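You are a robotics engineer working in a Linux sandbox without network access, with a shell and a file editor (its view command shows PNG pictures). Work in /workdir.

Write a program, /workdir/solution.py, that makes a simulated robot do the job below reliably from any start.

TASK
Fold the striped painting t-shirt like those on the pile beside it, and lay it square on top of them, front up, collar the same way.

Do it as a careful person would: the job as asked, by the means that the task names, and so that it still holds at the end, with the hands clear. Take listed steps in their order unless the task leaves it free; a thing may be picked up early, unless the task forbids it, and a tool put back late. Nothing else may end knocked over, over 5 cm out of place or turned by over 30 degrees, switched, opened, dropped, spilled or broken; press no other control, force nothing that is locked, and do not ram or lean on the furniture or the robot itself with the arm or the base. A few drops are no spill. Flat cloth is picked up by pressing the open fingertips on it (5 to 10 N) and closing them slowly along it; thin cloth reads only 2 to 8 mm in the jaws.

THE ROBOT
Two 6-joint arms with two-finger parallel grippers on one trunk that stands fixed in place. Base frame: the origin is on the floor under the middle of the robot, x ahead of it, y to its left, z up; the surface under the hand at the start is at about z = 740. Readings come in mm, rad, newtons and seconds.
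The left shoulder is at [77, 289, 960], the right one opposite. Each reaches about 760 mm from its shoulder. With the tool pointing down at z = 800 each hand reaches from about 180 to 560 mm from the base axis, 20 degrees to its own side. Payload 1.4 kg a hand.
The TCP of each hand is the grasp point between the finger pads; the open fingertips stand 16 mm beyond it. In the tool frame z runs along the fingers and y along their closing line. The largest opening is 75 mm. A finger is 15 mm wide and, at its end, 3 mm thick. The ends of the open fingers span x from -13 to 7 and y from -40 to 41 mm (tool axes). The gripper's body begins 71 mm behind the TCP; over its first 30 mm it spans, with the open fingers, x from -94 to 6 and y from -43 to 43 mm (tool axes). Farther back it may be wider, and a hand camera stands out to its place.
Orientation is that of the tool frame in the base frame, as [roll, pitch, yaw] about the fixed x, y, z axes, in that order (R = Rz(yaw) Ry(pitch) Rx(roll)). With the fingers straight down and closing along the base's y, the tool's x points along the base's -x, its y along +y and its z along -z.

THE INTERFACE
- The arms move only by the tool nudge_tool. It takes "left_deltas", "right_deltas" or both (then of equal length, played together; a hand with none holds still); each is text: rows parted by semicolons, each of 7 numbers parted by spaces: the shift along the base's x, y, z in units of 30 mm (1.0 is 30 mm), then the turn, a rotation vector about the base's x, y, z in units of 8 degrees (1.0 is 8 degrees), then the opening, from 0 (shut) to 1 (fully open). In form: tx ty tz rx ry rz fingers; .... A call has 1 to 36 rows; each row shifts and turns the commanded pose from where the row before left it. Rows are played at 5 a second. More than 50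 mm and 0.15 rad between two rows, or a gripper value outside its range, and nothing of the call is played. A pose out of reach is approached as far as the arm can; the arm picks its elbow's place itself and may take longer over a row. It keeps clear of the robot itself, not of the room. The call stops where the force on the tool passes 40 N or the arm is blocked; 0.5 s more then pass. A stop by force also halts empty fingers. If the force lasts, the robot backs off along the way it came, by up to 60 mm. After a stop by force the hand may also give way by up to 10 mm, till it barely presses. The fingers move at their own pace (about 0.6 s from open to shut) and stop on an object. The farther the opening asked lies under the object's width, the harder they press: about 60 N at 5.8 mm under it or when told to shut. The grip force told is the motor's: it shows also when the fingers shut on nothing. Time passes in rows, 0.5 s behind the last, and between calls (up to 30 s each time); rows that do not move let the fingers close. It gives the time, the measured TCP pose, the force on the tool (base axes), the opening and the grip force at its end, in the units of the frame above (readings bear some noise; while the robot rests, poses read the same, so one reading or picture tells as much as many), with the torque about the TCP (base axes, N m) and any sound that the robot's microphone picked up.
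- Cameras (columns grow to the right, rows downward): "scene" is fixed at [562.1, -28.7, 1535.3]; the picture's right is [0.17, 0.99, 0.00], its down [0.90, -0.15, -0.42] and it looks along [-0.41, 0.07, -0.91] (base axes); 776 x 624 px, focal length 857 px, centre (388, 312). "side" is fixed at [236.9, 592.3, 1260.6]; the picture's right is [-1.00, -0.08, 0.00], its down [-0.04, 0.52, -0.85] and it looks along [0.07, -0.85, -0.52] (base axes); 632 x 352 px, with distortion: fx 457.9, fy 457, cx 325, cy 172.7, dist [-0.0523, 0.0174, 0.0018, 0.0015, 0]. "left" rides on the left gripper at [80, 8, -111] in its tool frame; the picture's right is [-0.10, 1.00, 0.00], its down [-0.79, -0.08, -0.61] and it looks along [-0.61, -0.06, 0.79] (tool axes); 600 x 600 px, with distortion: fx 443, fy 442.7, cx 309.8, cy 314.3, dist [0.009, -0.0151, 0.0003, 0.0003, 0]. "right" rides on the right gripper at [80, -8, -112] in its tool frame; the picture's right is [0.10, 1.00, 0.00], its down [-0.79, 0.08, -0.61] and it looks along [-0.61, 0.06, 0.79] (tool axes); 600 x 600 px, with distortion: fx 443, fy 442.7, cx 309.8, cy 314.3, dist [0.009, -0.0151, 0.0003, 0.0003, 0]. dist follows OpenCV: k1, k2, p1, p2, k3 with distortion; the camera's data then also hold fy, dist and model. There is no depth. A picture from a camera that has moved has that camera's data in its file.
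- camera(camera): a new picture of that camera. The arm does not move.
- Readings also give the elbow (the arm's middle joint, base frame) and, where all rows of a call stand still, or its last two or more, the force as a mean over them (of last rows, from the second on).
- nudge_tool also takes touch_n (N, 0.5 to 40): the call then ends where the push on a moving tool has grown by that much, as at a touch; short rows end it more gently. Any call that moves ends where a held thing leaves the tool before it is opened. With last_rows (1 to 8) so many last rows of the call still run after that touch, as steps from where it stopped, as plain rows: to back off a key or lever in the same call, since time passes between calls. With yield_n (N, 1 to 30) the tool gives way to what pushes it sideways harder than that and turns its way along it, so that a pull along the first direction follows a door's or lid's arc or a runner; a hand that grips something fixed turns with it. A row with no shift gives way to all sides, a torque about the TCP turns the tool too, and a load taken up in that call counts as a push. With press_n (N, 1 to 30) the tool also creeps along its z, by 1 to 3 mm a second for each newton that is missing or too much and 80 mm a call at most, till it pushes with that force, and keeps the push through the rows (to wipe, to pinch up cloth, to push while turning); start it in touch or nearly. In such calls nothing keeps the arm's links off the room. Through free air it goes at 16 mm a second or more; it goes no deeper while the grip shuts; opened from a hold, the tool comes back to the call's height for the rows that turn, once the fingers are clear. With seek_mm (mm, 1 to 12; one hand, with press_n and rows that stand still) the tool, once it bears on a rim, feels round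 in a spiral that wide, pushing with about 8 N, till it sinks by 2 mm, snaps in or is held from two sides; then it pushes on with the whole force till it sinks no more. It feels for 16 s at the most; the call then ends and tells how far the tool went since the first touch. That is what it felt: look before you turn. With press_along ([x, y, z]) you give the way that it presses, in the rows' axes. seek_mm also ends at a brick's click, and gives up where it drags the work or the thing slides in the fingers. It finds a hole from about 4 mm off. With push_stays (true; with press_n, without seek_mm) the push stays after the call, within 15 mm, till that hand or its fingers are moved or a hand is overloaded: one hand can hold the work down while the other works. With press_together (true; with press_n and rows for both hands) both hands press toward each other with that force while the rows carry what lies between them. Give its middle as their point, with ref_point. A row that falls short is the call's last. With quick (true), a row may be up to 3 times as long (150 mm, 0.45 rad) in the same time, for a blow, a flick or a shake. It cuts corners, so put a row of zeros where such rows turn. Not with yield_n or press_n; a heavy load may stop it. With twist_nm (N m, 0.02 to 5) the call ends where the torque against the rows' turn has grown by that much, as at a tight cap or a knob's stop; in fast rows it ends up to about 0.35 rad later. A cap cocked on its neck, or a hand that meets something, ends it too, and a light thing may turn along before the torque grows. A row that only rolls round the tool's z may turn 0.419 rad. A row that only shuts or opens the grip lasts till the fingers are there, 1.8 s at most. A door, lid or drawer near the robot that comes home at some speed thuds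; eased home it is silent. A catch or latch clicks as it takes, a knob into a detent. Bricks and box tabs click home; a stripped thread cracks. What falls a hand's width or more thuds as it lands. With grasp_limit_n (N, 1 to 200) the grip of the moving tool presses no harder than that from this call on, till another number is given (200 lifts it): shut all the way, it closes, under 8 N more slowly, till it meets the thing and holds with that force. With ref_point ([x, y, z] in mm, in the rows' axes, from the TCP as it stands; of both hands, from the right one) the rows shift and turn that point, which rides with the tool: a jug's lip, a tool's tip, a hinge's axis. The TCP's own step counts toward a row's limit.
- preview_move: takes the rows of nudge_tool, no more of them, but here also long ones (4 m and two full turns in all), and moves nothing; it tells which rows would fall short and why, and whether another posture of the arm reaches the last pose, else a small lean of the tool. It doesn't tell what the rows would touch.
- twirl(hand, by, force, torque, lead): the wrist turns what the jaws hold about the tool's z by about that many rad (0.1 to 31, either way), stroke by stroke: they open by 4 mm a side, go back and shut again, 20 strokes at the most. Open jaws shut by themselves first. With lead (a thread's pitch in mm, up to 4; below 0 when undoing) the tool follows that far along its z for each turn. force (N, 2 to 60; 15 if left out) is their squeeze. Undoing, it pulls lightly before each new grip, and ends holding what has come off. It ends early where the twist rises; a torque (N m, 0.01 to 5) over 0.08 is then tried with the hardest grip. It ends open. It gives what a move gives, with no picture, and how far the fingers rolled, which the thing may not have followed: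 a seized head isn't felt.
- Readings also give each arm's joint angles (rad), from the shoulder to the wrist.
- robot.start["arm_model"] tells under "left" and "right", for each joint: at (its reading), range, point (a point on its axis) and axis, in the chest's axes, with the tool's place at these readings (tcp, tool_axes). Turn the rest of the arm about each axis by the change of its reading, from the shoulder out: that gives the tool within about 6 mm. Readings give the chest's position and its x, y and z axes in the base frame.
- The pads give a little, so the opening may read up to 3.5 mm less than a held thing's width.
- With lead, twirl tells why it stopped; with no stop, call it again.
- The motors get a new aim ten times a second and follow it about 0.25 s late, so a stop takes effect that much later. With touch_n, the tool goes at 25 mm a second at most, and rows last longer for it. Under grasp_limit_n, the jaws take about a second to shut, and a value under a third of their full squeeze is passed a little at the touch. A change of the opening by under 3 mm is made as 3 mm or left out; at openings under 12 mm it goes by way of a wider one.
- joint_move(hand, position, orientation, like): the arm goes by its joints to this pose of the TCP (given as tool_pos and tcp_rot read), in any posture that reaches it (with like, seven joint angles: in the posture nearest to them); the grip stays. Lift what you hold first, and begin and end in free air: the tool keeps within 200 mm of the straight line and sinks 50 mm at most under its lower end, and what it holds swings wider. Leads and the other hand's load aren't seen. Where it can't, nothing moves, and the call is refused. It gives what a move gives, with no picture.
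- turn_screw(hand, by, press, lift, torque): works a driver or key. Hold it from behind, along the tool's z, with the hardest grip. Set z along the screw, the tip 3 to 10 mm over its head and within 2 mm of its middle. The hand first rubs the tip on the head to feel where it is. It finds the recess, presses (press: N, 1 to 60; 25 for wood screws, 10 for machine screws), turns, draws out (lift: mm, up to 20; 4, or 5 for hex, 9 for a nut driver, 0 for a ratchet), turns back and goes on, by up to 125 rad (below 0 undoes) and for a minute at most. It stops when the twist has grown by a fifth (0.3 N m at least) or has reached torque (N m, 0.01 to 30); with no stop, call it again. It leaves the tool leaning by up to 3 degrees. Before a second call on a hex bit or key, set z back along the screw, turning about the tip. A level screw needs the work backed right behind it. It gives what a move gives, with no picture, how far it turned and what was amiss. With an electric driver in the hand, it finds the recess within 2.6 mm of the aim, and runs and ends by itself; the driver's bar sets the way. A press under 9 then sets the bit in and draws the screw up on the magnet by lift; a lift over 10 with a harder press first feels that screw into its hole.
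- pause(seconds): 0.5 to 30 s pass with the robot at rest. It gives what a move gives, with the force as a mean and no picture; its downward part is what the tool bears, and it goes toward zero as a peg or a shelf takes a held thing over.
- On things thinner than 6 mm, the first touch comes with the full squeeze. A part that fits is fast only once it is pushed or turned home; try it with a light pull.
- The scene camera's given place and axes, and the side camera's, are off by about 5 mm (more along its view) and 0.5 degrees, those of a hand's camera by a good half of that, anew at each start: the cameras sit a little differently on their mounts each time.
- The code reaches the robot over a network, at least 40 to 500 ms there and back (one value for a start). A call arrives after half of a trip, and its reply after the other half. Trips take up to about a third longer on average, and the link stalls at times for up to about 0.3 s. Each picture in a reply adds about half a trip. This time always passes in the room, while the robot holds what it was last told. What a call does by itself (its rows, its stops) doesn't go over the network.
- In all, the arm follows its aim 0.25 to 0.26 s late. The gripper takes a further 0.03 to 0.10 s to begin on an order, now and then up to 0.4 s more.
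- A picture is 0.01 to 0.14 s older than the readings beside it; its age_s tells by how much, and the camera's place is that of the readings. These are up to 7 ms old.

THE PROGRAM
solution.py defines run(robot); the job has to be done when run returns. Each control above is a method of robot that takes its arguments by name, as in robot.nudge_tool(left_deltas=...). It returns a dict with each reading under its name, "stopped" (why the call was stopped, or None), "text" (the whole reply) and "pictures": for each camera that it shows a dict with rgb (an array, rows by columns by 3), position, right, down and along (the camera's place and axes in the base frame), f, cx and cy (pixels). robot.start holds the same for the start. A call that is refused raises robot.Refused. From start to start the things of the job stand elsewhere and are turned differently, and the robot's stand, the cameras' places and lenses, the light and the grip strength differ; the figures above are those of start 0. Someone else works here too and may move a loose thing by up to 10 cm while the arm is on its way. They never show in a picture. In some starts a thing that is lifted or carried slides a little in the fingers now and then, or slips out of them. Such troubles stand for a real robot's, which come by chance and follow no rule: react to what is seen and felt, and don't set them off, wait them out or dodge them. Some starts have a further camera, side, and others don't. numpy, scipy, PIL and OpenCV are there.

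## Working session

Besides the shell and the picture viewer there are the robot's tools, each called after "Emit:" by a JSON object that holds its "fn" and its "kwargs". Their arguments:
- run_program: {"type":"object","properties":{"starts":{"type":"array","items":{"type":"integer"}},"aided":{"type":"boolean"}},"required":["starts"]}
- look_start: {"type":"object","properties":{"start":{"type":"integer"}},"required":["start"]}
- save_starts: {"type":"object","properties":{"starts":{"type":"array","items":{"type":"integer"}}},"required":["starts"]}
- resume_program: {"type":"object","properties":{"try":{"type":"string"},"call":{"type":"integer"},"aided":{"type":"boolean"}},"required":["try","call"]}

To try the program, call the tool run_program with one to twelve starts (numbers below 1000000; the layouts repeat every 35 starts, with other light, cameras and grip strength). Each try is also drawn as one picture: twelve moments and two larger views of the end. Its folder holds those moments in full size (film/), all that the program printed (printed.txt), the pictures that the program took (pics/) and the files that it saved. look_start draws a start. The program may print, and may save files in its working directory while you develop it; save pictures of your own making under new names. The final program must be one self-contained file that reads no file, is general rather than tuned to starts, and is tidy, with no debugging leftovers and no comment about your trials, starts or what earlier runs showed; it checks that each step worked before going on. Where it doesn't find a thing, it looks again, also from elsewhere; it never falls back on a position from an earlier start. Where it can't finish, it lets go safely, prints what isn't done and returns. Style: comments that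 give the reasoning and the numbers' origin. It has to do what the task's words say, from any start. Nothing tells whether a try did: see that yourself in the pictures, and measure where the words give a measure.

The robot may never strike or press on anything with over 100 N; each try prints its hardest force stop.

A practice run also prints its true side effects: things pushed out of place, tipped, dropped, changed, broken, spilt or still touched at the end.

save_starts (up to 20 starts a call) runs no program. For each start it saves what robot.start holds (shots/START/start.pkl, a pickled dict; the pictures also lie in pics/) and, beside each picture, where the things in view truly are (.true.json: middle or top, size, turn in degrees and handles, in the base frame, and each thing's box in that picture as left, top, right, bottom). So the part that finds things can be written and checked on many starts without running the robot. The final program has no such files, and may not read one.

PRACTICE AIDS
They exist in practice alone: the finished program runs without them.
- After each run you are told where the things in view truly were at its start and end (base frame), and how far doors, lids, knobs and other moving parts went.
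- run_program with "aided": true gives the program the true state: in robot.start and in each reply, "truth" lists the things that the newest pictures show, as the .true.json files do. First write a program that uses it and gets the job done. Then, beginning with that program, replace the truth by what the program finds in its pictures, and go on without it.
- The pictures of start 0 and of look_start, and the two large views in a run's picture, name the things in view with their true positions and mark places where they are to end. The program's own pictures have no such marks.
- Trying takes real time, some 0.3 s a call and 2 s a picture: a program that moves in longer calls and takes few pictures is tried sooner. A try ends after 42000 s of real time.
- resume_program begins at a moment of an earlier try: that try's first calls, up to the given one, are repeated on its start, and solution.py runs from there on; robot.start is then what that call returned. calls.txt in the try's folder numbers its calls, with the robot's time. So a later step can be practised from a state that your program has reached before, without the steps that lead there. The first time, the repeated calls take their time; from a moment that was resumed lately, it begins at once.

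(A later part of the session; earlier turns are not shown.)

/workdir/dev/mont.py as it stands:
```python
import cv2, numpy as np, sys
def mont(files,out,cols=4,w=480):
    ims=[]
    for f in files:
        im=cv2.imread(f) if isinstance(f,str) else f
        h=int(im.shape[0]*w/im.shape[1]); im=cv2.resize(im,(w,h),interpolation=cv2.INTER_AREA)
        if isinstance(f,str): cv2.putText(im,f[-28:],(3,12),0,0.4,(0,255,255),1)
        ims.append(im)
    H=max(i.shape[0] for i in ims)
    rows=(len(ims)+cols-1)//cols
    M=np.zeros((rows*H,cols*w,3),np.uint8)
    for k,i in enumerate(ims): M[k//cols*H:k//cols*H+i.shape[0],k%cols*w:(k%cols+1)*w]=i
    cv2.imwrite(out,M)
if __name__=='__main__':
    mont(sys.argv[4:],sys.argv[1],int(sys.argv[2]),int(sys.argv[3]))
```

```bash
cd /workdir; cat > dev/ortho.py <<'E'
import json,numpy as np,cv2,sys,glob,os
def cam(f):
    j=json.load(open(f[:-4]+'.json')); j['rgb']=cv2.imread(f)[:,:,::-1]; return j
def proj(c,P):
    d=P-np.array(c['position']); x=d@np.array(c['right']); y=d@np.array(c['down']); z=d@np.array(c['along'])
    zz=np.maximum(z,1); x=x/zz;y=y/zz; r=x*x+y*y; ok=(z>1)&(r<2.5)
    if c.get('dist'):
        k1,k2,p1,p2,k3=c['dist']; s=1+r*(k1+r*(k2+r*k3)); x,y=x*s+2*p1*x*y+p2*(r+2*x*x),y*s+p1*(r+2*y*y)+2*p2*x*y
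    return np.where(ok,c['cx']+c['f']*x,-1),np.where(ok,c['cy']+c.get('fy',c['f'])*y,-1)
def ortho(c,x0=120,x1=720,y0=-350,y1=400,z=744,s=1.):
    X,Y=np.meshgrid(np.arange(x1,x0,-s),np.arange(y1,y0,-s),indexing='ij')
    u,v=proj(c,np.dstack([X,Y,0*X+z]))
    return cv2.remap(np.ascontiguousarray(c['rgb']),u.astype('f4'),v.astype('f4'),cv2.INTER_LINEAR)
if __name__=='__main__':
    out,cols,box=sys.argv[1],int(sys.argv[2]),[float(x) for x in sys.argv[3].split(',')]
    ims=[]
    for f in sys.argv[4:]:
        im=ortho(cam(f),*box).copy(); s=box[5]
        for x in range(0,900,100):
            for y in range(-700,700,100): cv2.circle(im,(int((box[3]-y)/s),int((box[1]-x)/s)),2,(0,255,0),-1)
        cv2.putText(im,f.split('/')[-3][4:]+' '+os.path.basename(f)[:-4],(3,14),0,.5,(255,255,0),1); ims.append(im)
    while len(ims)%cols: ims.append(0*ims[0])
    cv2.imwrite(out,np.vstack([np.hstack(ims[i:i+cols]) for i in range(0,len(ims),cols)])[:,:,::-1])
E
cat runs/009_start5/pics/009_scene.json | head -c 600; 
A=""; B=""; for s in 5 40 75 110 20 55 90 24 59 94 29 64; do f=($(ls runs/009_start$s/pics/*_scene.png)); A="$A ${f[1]}"; B="$B ${f[2]}"; done
python3 dev/ortho.py dev/m1.png 4 180,680,-260,340,744,1.5 $A; python3 dev/ortho.py dev/m2.png 4 180,680,-260,340,744,1.5 $B
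```

```text
{"position": [219.0, -124.7, 1575.0], "right": [0.9078, -0.4194, 0.0], "down": [-0.4055, -0.8778, -0.2548], "along": [0.1069, 0.2313, -0.967], "f": 857.2, "cx": 388.0, "cy": 312.0, "age_s": 0.097}
```

View /workdir/dev/m1.png

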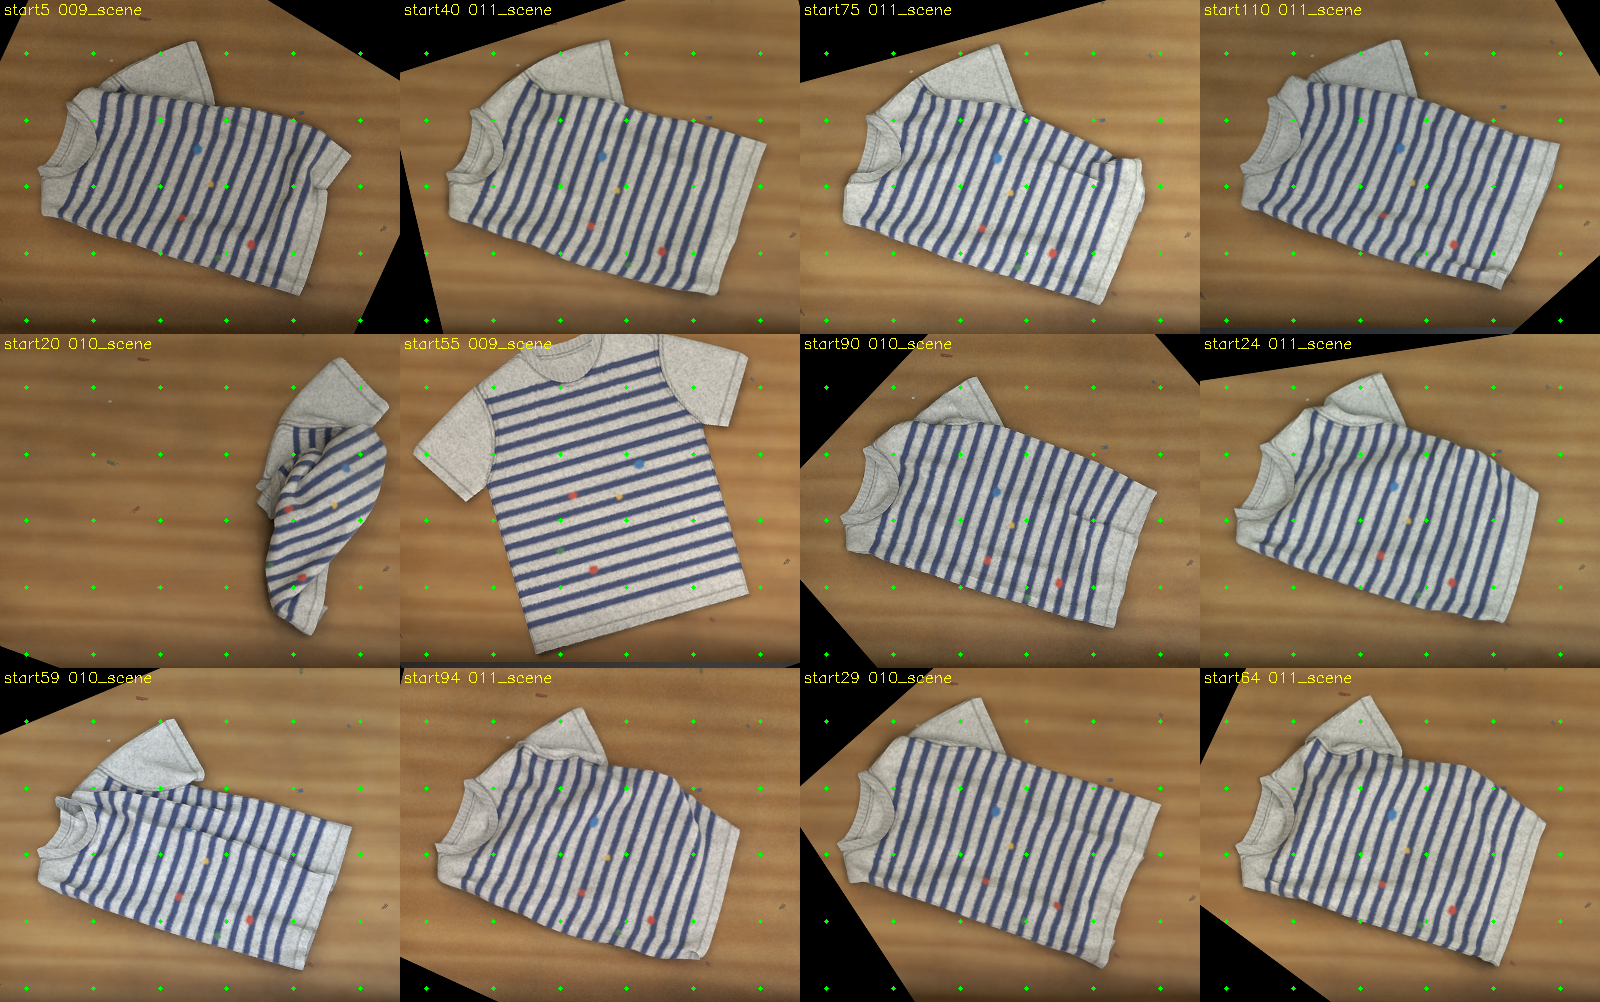

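View /workdir/dev/m2.png

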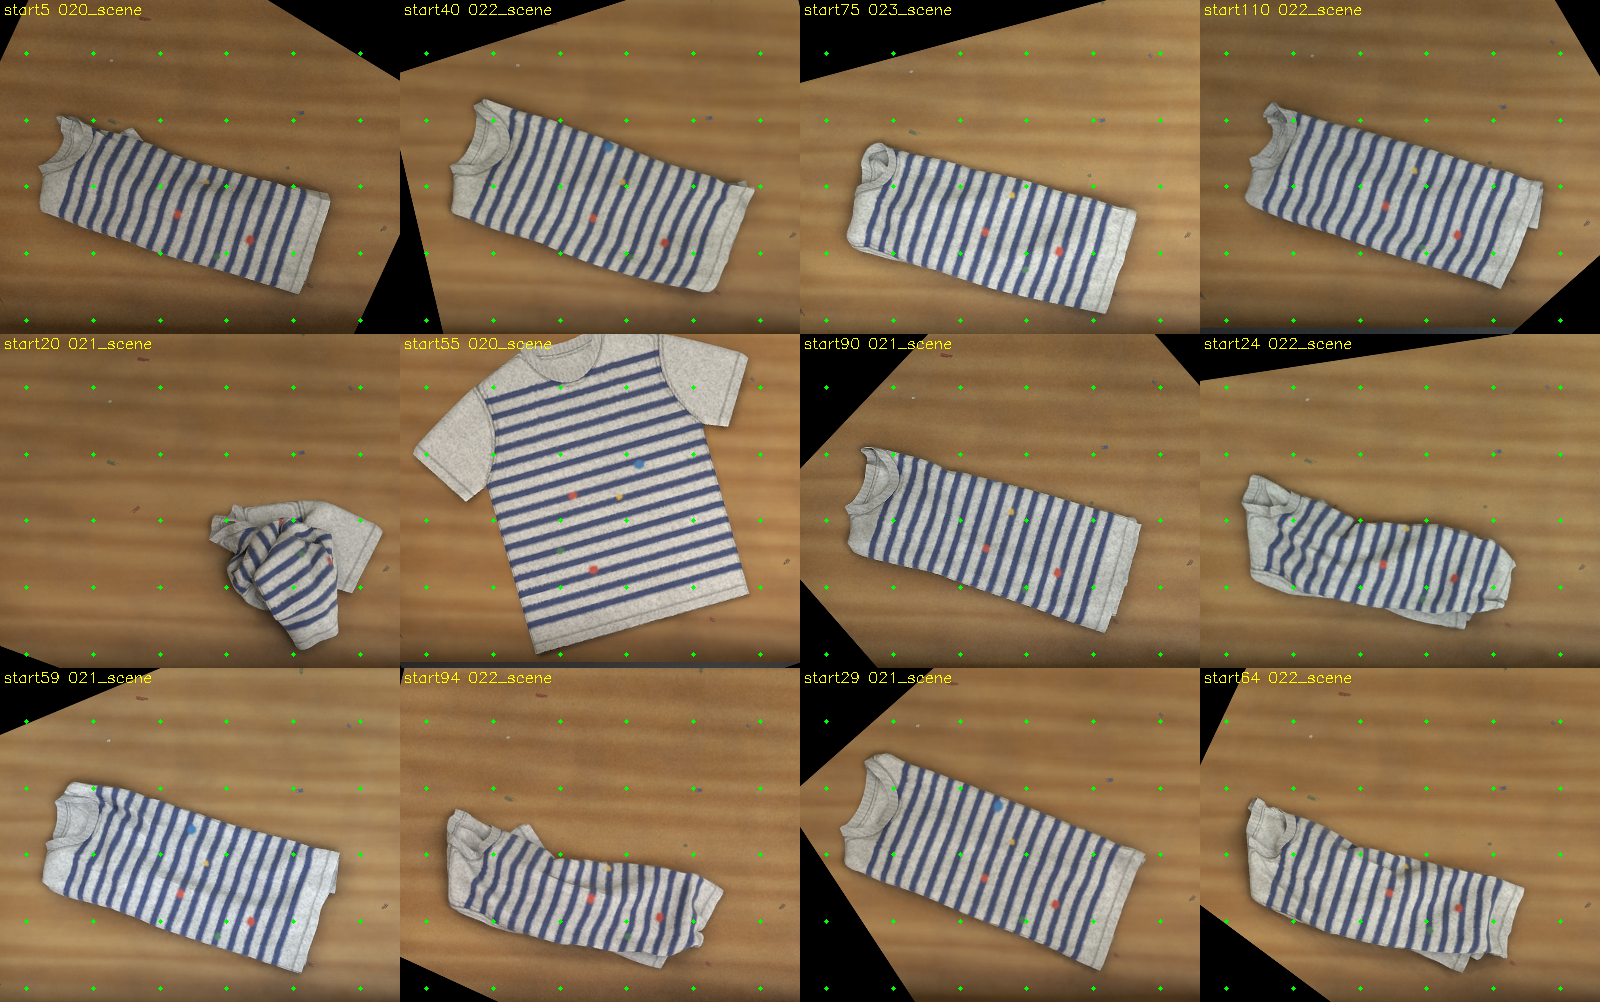

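```bash
cd /workdir; ls runs/009_start75/pics | grep png | tr '\n' ' '; ls runs/009_start75/film; grep -v preview runs/009_start75/log.txt | cut -c1-200 | tail -42
```

```text
000_left.png 000_right.png 000_scene.png 000_side.png 008_left.png 010_side.png 011_scene.png 020_left.png 021_side.png 023_scene.png 030_scene.png 031_side.png 036_left.png 037_side.png 038_scene.png 046_right.png 050_right.png 053_right.png 054_side.png 00_0s.png
01_13s.png
02_19s.png
03_38s.png
04_45s.png
05_51s.png
06_64s.png
07_76s.png
08_80s.png
09_96s.png
10_106s.png
11_115s.png
   truth {'centre': [342.0, 76.0, 752.0], 'top_z': 779.0, 'own_corners': [[246.0, -119.0, 742.0], [294.0, -122.0, 742.0], [433.0, 151.0, 742.0], [367.0, 181.0, 766.0]], 'lies_open': 0.45, 'neck': [388
[] rows 5 t=53.3 real 7  
     l tip [351.3 250.1 899. ] err [ 1.4  0.1 -1. ] [-0.1  0.3 -0.1] F [-0.2, 0.8, 0.1] w 37.8
     r tip [ 397.2 -150.5  900.4] err [-2.8 -0.6  0.4] [ 0.2  0.1 -0.1] F [-6.5, -3.3, -2.9] w 37.1
   grip {'left': (array([276.3, 100.4]), (7, 0)), 'right': (array([409.5,  57.1]), (-8, 0))}
[pinch] rows 14 t=64.0 real 459  
     l tip [275.5  97.7 743.2] err [ 5.5 -9.2 11.1] [-2.2 -0.4  0.2] F [-0.2, 0.5, 7.7] w 3.8
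     r tip [405.7  57.4 742.4] err [ 5.9 11.3 28.5] [ 3.  -1.2 -0.3] F [-2.2, -1.8, 7.3] w 3.2
[hang3] rows 19 t=68.9 real 230  
     l tip [ 502.1  115.8 1001.9] err [-0.4 -4.4  1.9] [-0.7 -0.4 -0. ] F [0.8, -1.4, 1.5] w 3.8
     r tip [548.1 -12.3 997.7] err [-4.1  4.4 -2.3] [-0.2  0.2  0.9] F [5.6, 2.4, 2.6] w 3.2
   truth {'centre': [534.0, 51.0, 902.0], 'top_z': 1019.0, 'own_corners': [[478.0, 126.0, 771.0], [532.0, 20.0, 782.0], [582.0, -28.0, 852.0], [511.0, 117.0, 866.0]], 'lies_open': 0.15, 'neck': [570.0
[lay3] rows 12 t=73.7 real 124  
     l tip [310.4  42.3 766.3] err [ 5.2 -5.9  0.3] [-1.6 -0.7  0.1] F [2.2, -2.0, 0.4] w 3.5
     r tip [359.1 -83.3 766.6] err [4.  4.9 0.6] [ 1.4 -0.3  0.2] F [5.5, 4.6, -2.1] w 3.2
[rel] rows 4 t=75.6 real 63  
     l tip [304.9  49.1 832.3] err [-0.   0.5 -3.7] [ 0.2  0.5 -0. ] F [-2.4, 3.9, -1.7] w 29.4
     r tip [352.2 -87.6 832.5] err [-2.7  0.9 -3.5] [0.2 0.5 0.1] F [-0.9, -1.5, -3.1] w 30.1
[away] rows 9 t=78.5 real 8  
     l tip [400.5 398.7 960.4] err [ 0.4 -1.4  0.4] [ 0.2 -0.2 -0.3] F [-4.2, -1.1, -3.2] w 0.0
     r tip [ 369.2 -328.2  960.4] err [-0.9  1.8  0.4] [-0.1 -0.3 -0.1] F [-5.6, 1.0, -3.1] w 0.0
   truth {'centre': [414.0, 8.0, 757.0], 'top_z': 793.0, 'own_corners': [[466.0, 119.0, 742.0], [515.0, 3.0, 744.0], [501.0, -63.0, 754.0], [426.0, 87.0, 745.0]], 'lies_open': 0.3, 'neck': [508.0, 66.
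[] rows 5 t=82.4 real 5  
     l tip [331.6 380.4 930.1] err [1.7 0.4 0.1] [-0.1  0.2  0.6] F [6.3, 2.3, 1.3] w 0.0
     r tip [ 331.1 -149.6  921.6] err [1.  0.3 1.6] [ 0.4 -0.2  0.3] F [1.1, 0.3, 1.3] w 37.8
   grip {'right': (array([330., -20.]), (-70, 0))}
[pinch] rows 14 t=88.0 real 103  
     r tip [333.3 -18.6 743.5] err [14.9 14.4 17.2] [ 3.  -3.  -0.2] F [-2.8, -4.5, 8.9] w 2.6
[carry] rows 36 t=96.3 real 225  
     r tip [ 329.9 -423.8  855. ] err [ 4.   0.3 -0.7] [-0.3 -0.8  0.2] F [-0.1, -0.8, -1.4] w 2.6
[carry] rows 4 t=98.2 real 57  
     r tip [ 232.2 -427.7  805.4] err [ 3.9 -3.5  1.4] [-0.7 -0.9  0.2] F [2.4, 0.2, 1.7] w 2.6
   truth {'centre': [341.0, -432.0, 799.0], 'top_z': 843.0, 'own_corners': [[439.0, -395.0, 766.0], [429.0, -431.0, 792.0], [430.0, -449.0, 788.0], [404.0, -314.0, 757.0]], 'lies_open': 0.27, 'neck': 
[rel] rows 4 t=106.0 real 182  
     r tip [ 226.1 -422.   870.7] err [-1.9  1.9 -3.3] [0.5 0.1 0.2] F [0.4, 1.2, -2.1] w 30.4
[] rows 12 t=109.8 real 9  
     l tip [400.6 300.5 959.8] err [ 0.5  0.5 -0.2] [-0.1 -0.5 -0.3] F [-3.0, -0.4, -0.9] w 0.0
     r tip [ 377.6 -426.2  979. ] err [-2.4 -1.2 -1. ] [-0.  -0.1 -0.3] F [-0.1, -0.7, 0.2] w 0.0
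   truth {'centre': [342.0, -432.0, 799.0], 'top_z': 842.0, 'own_corners': [[439.0, -395.0, 765.0], [429.0, -430.0, 791.0], [431.0, -449.0, 788.0], [404.0, -314.0, 756.0]], 'lies_open': 0.29, 'neck': 
[] rows 12 t=113.9 real 7  
     r tip [ 339.6 -370.4  979.5] err [-0.3 -0.4 -0.5] [-0.1  0.2  0.2] F [1.2, -0.3, 0.4] w 74.9
   truth {'centre': [342.0, -432.0, 799.0], 'top_z': 842.0, 'own_corners': [[439.0, -395.0, 765.0], [429.0, -430.0, 791.0], [431.0, -449.0, 788.0], [404.0, -314.0, 756.0]], 'lies_open': 0.29, 'neck': 
```

View /workdir/runs/009_start75/film.png

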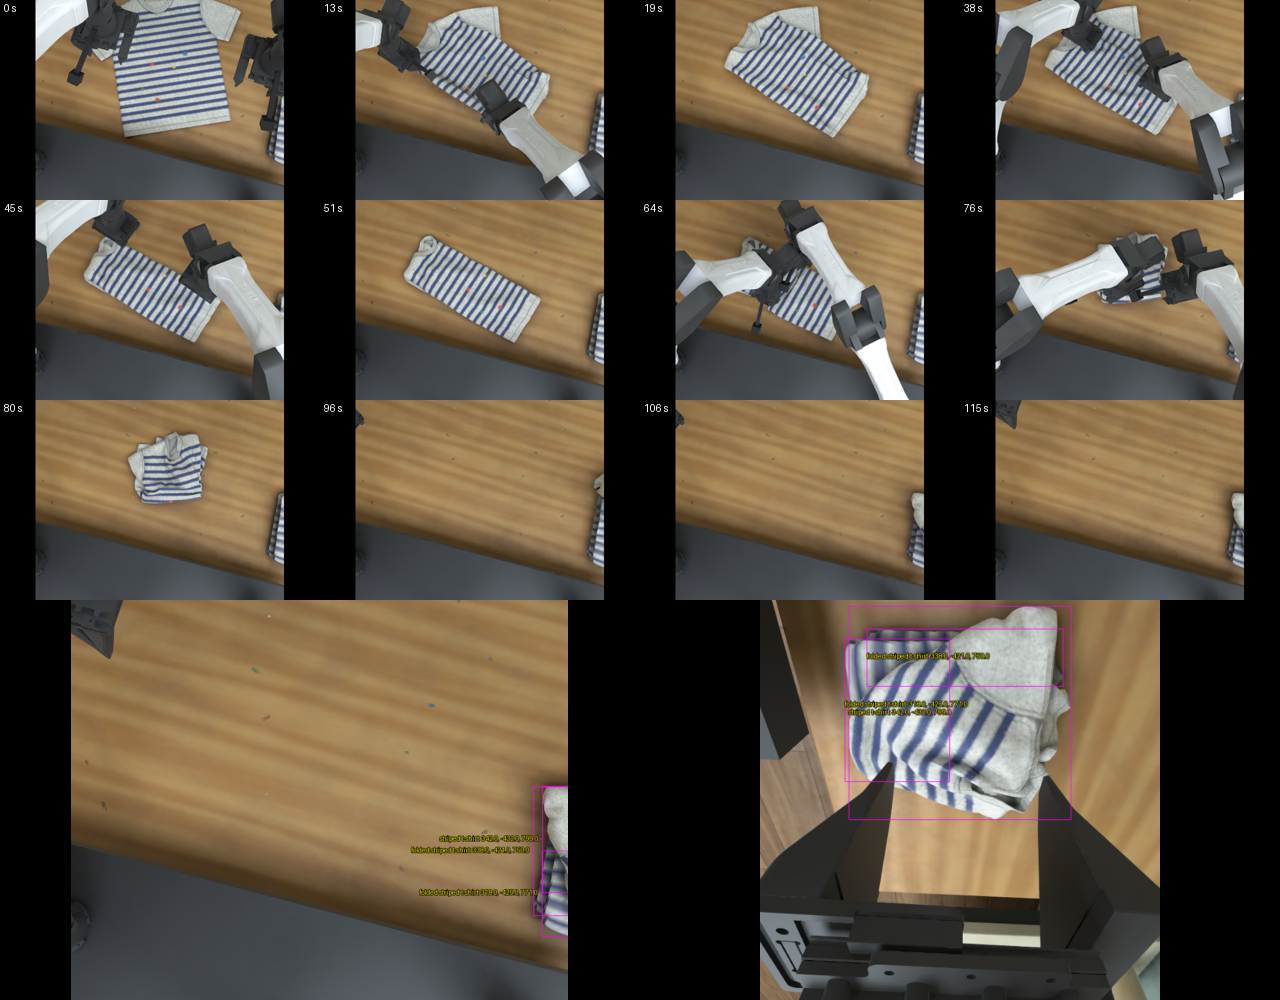

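```bash
cd /workdir; P=runs/009_start75/pics; python3 dev/mont.py dev/m1.png 3 620 $P/030_scene.png $P/031_side.png $P/036_left.png $P/037_side.png $P/038_scene.png $P/046_right.png
```

```text
(no output)
```

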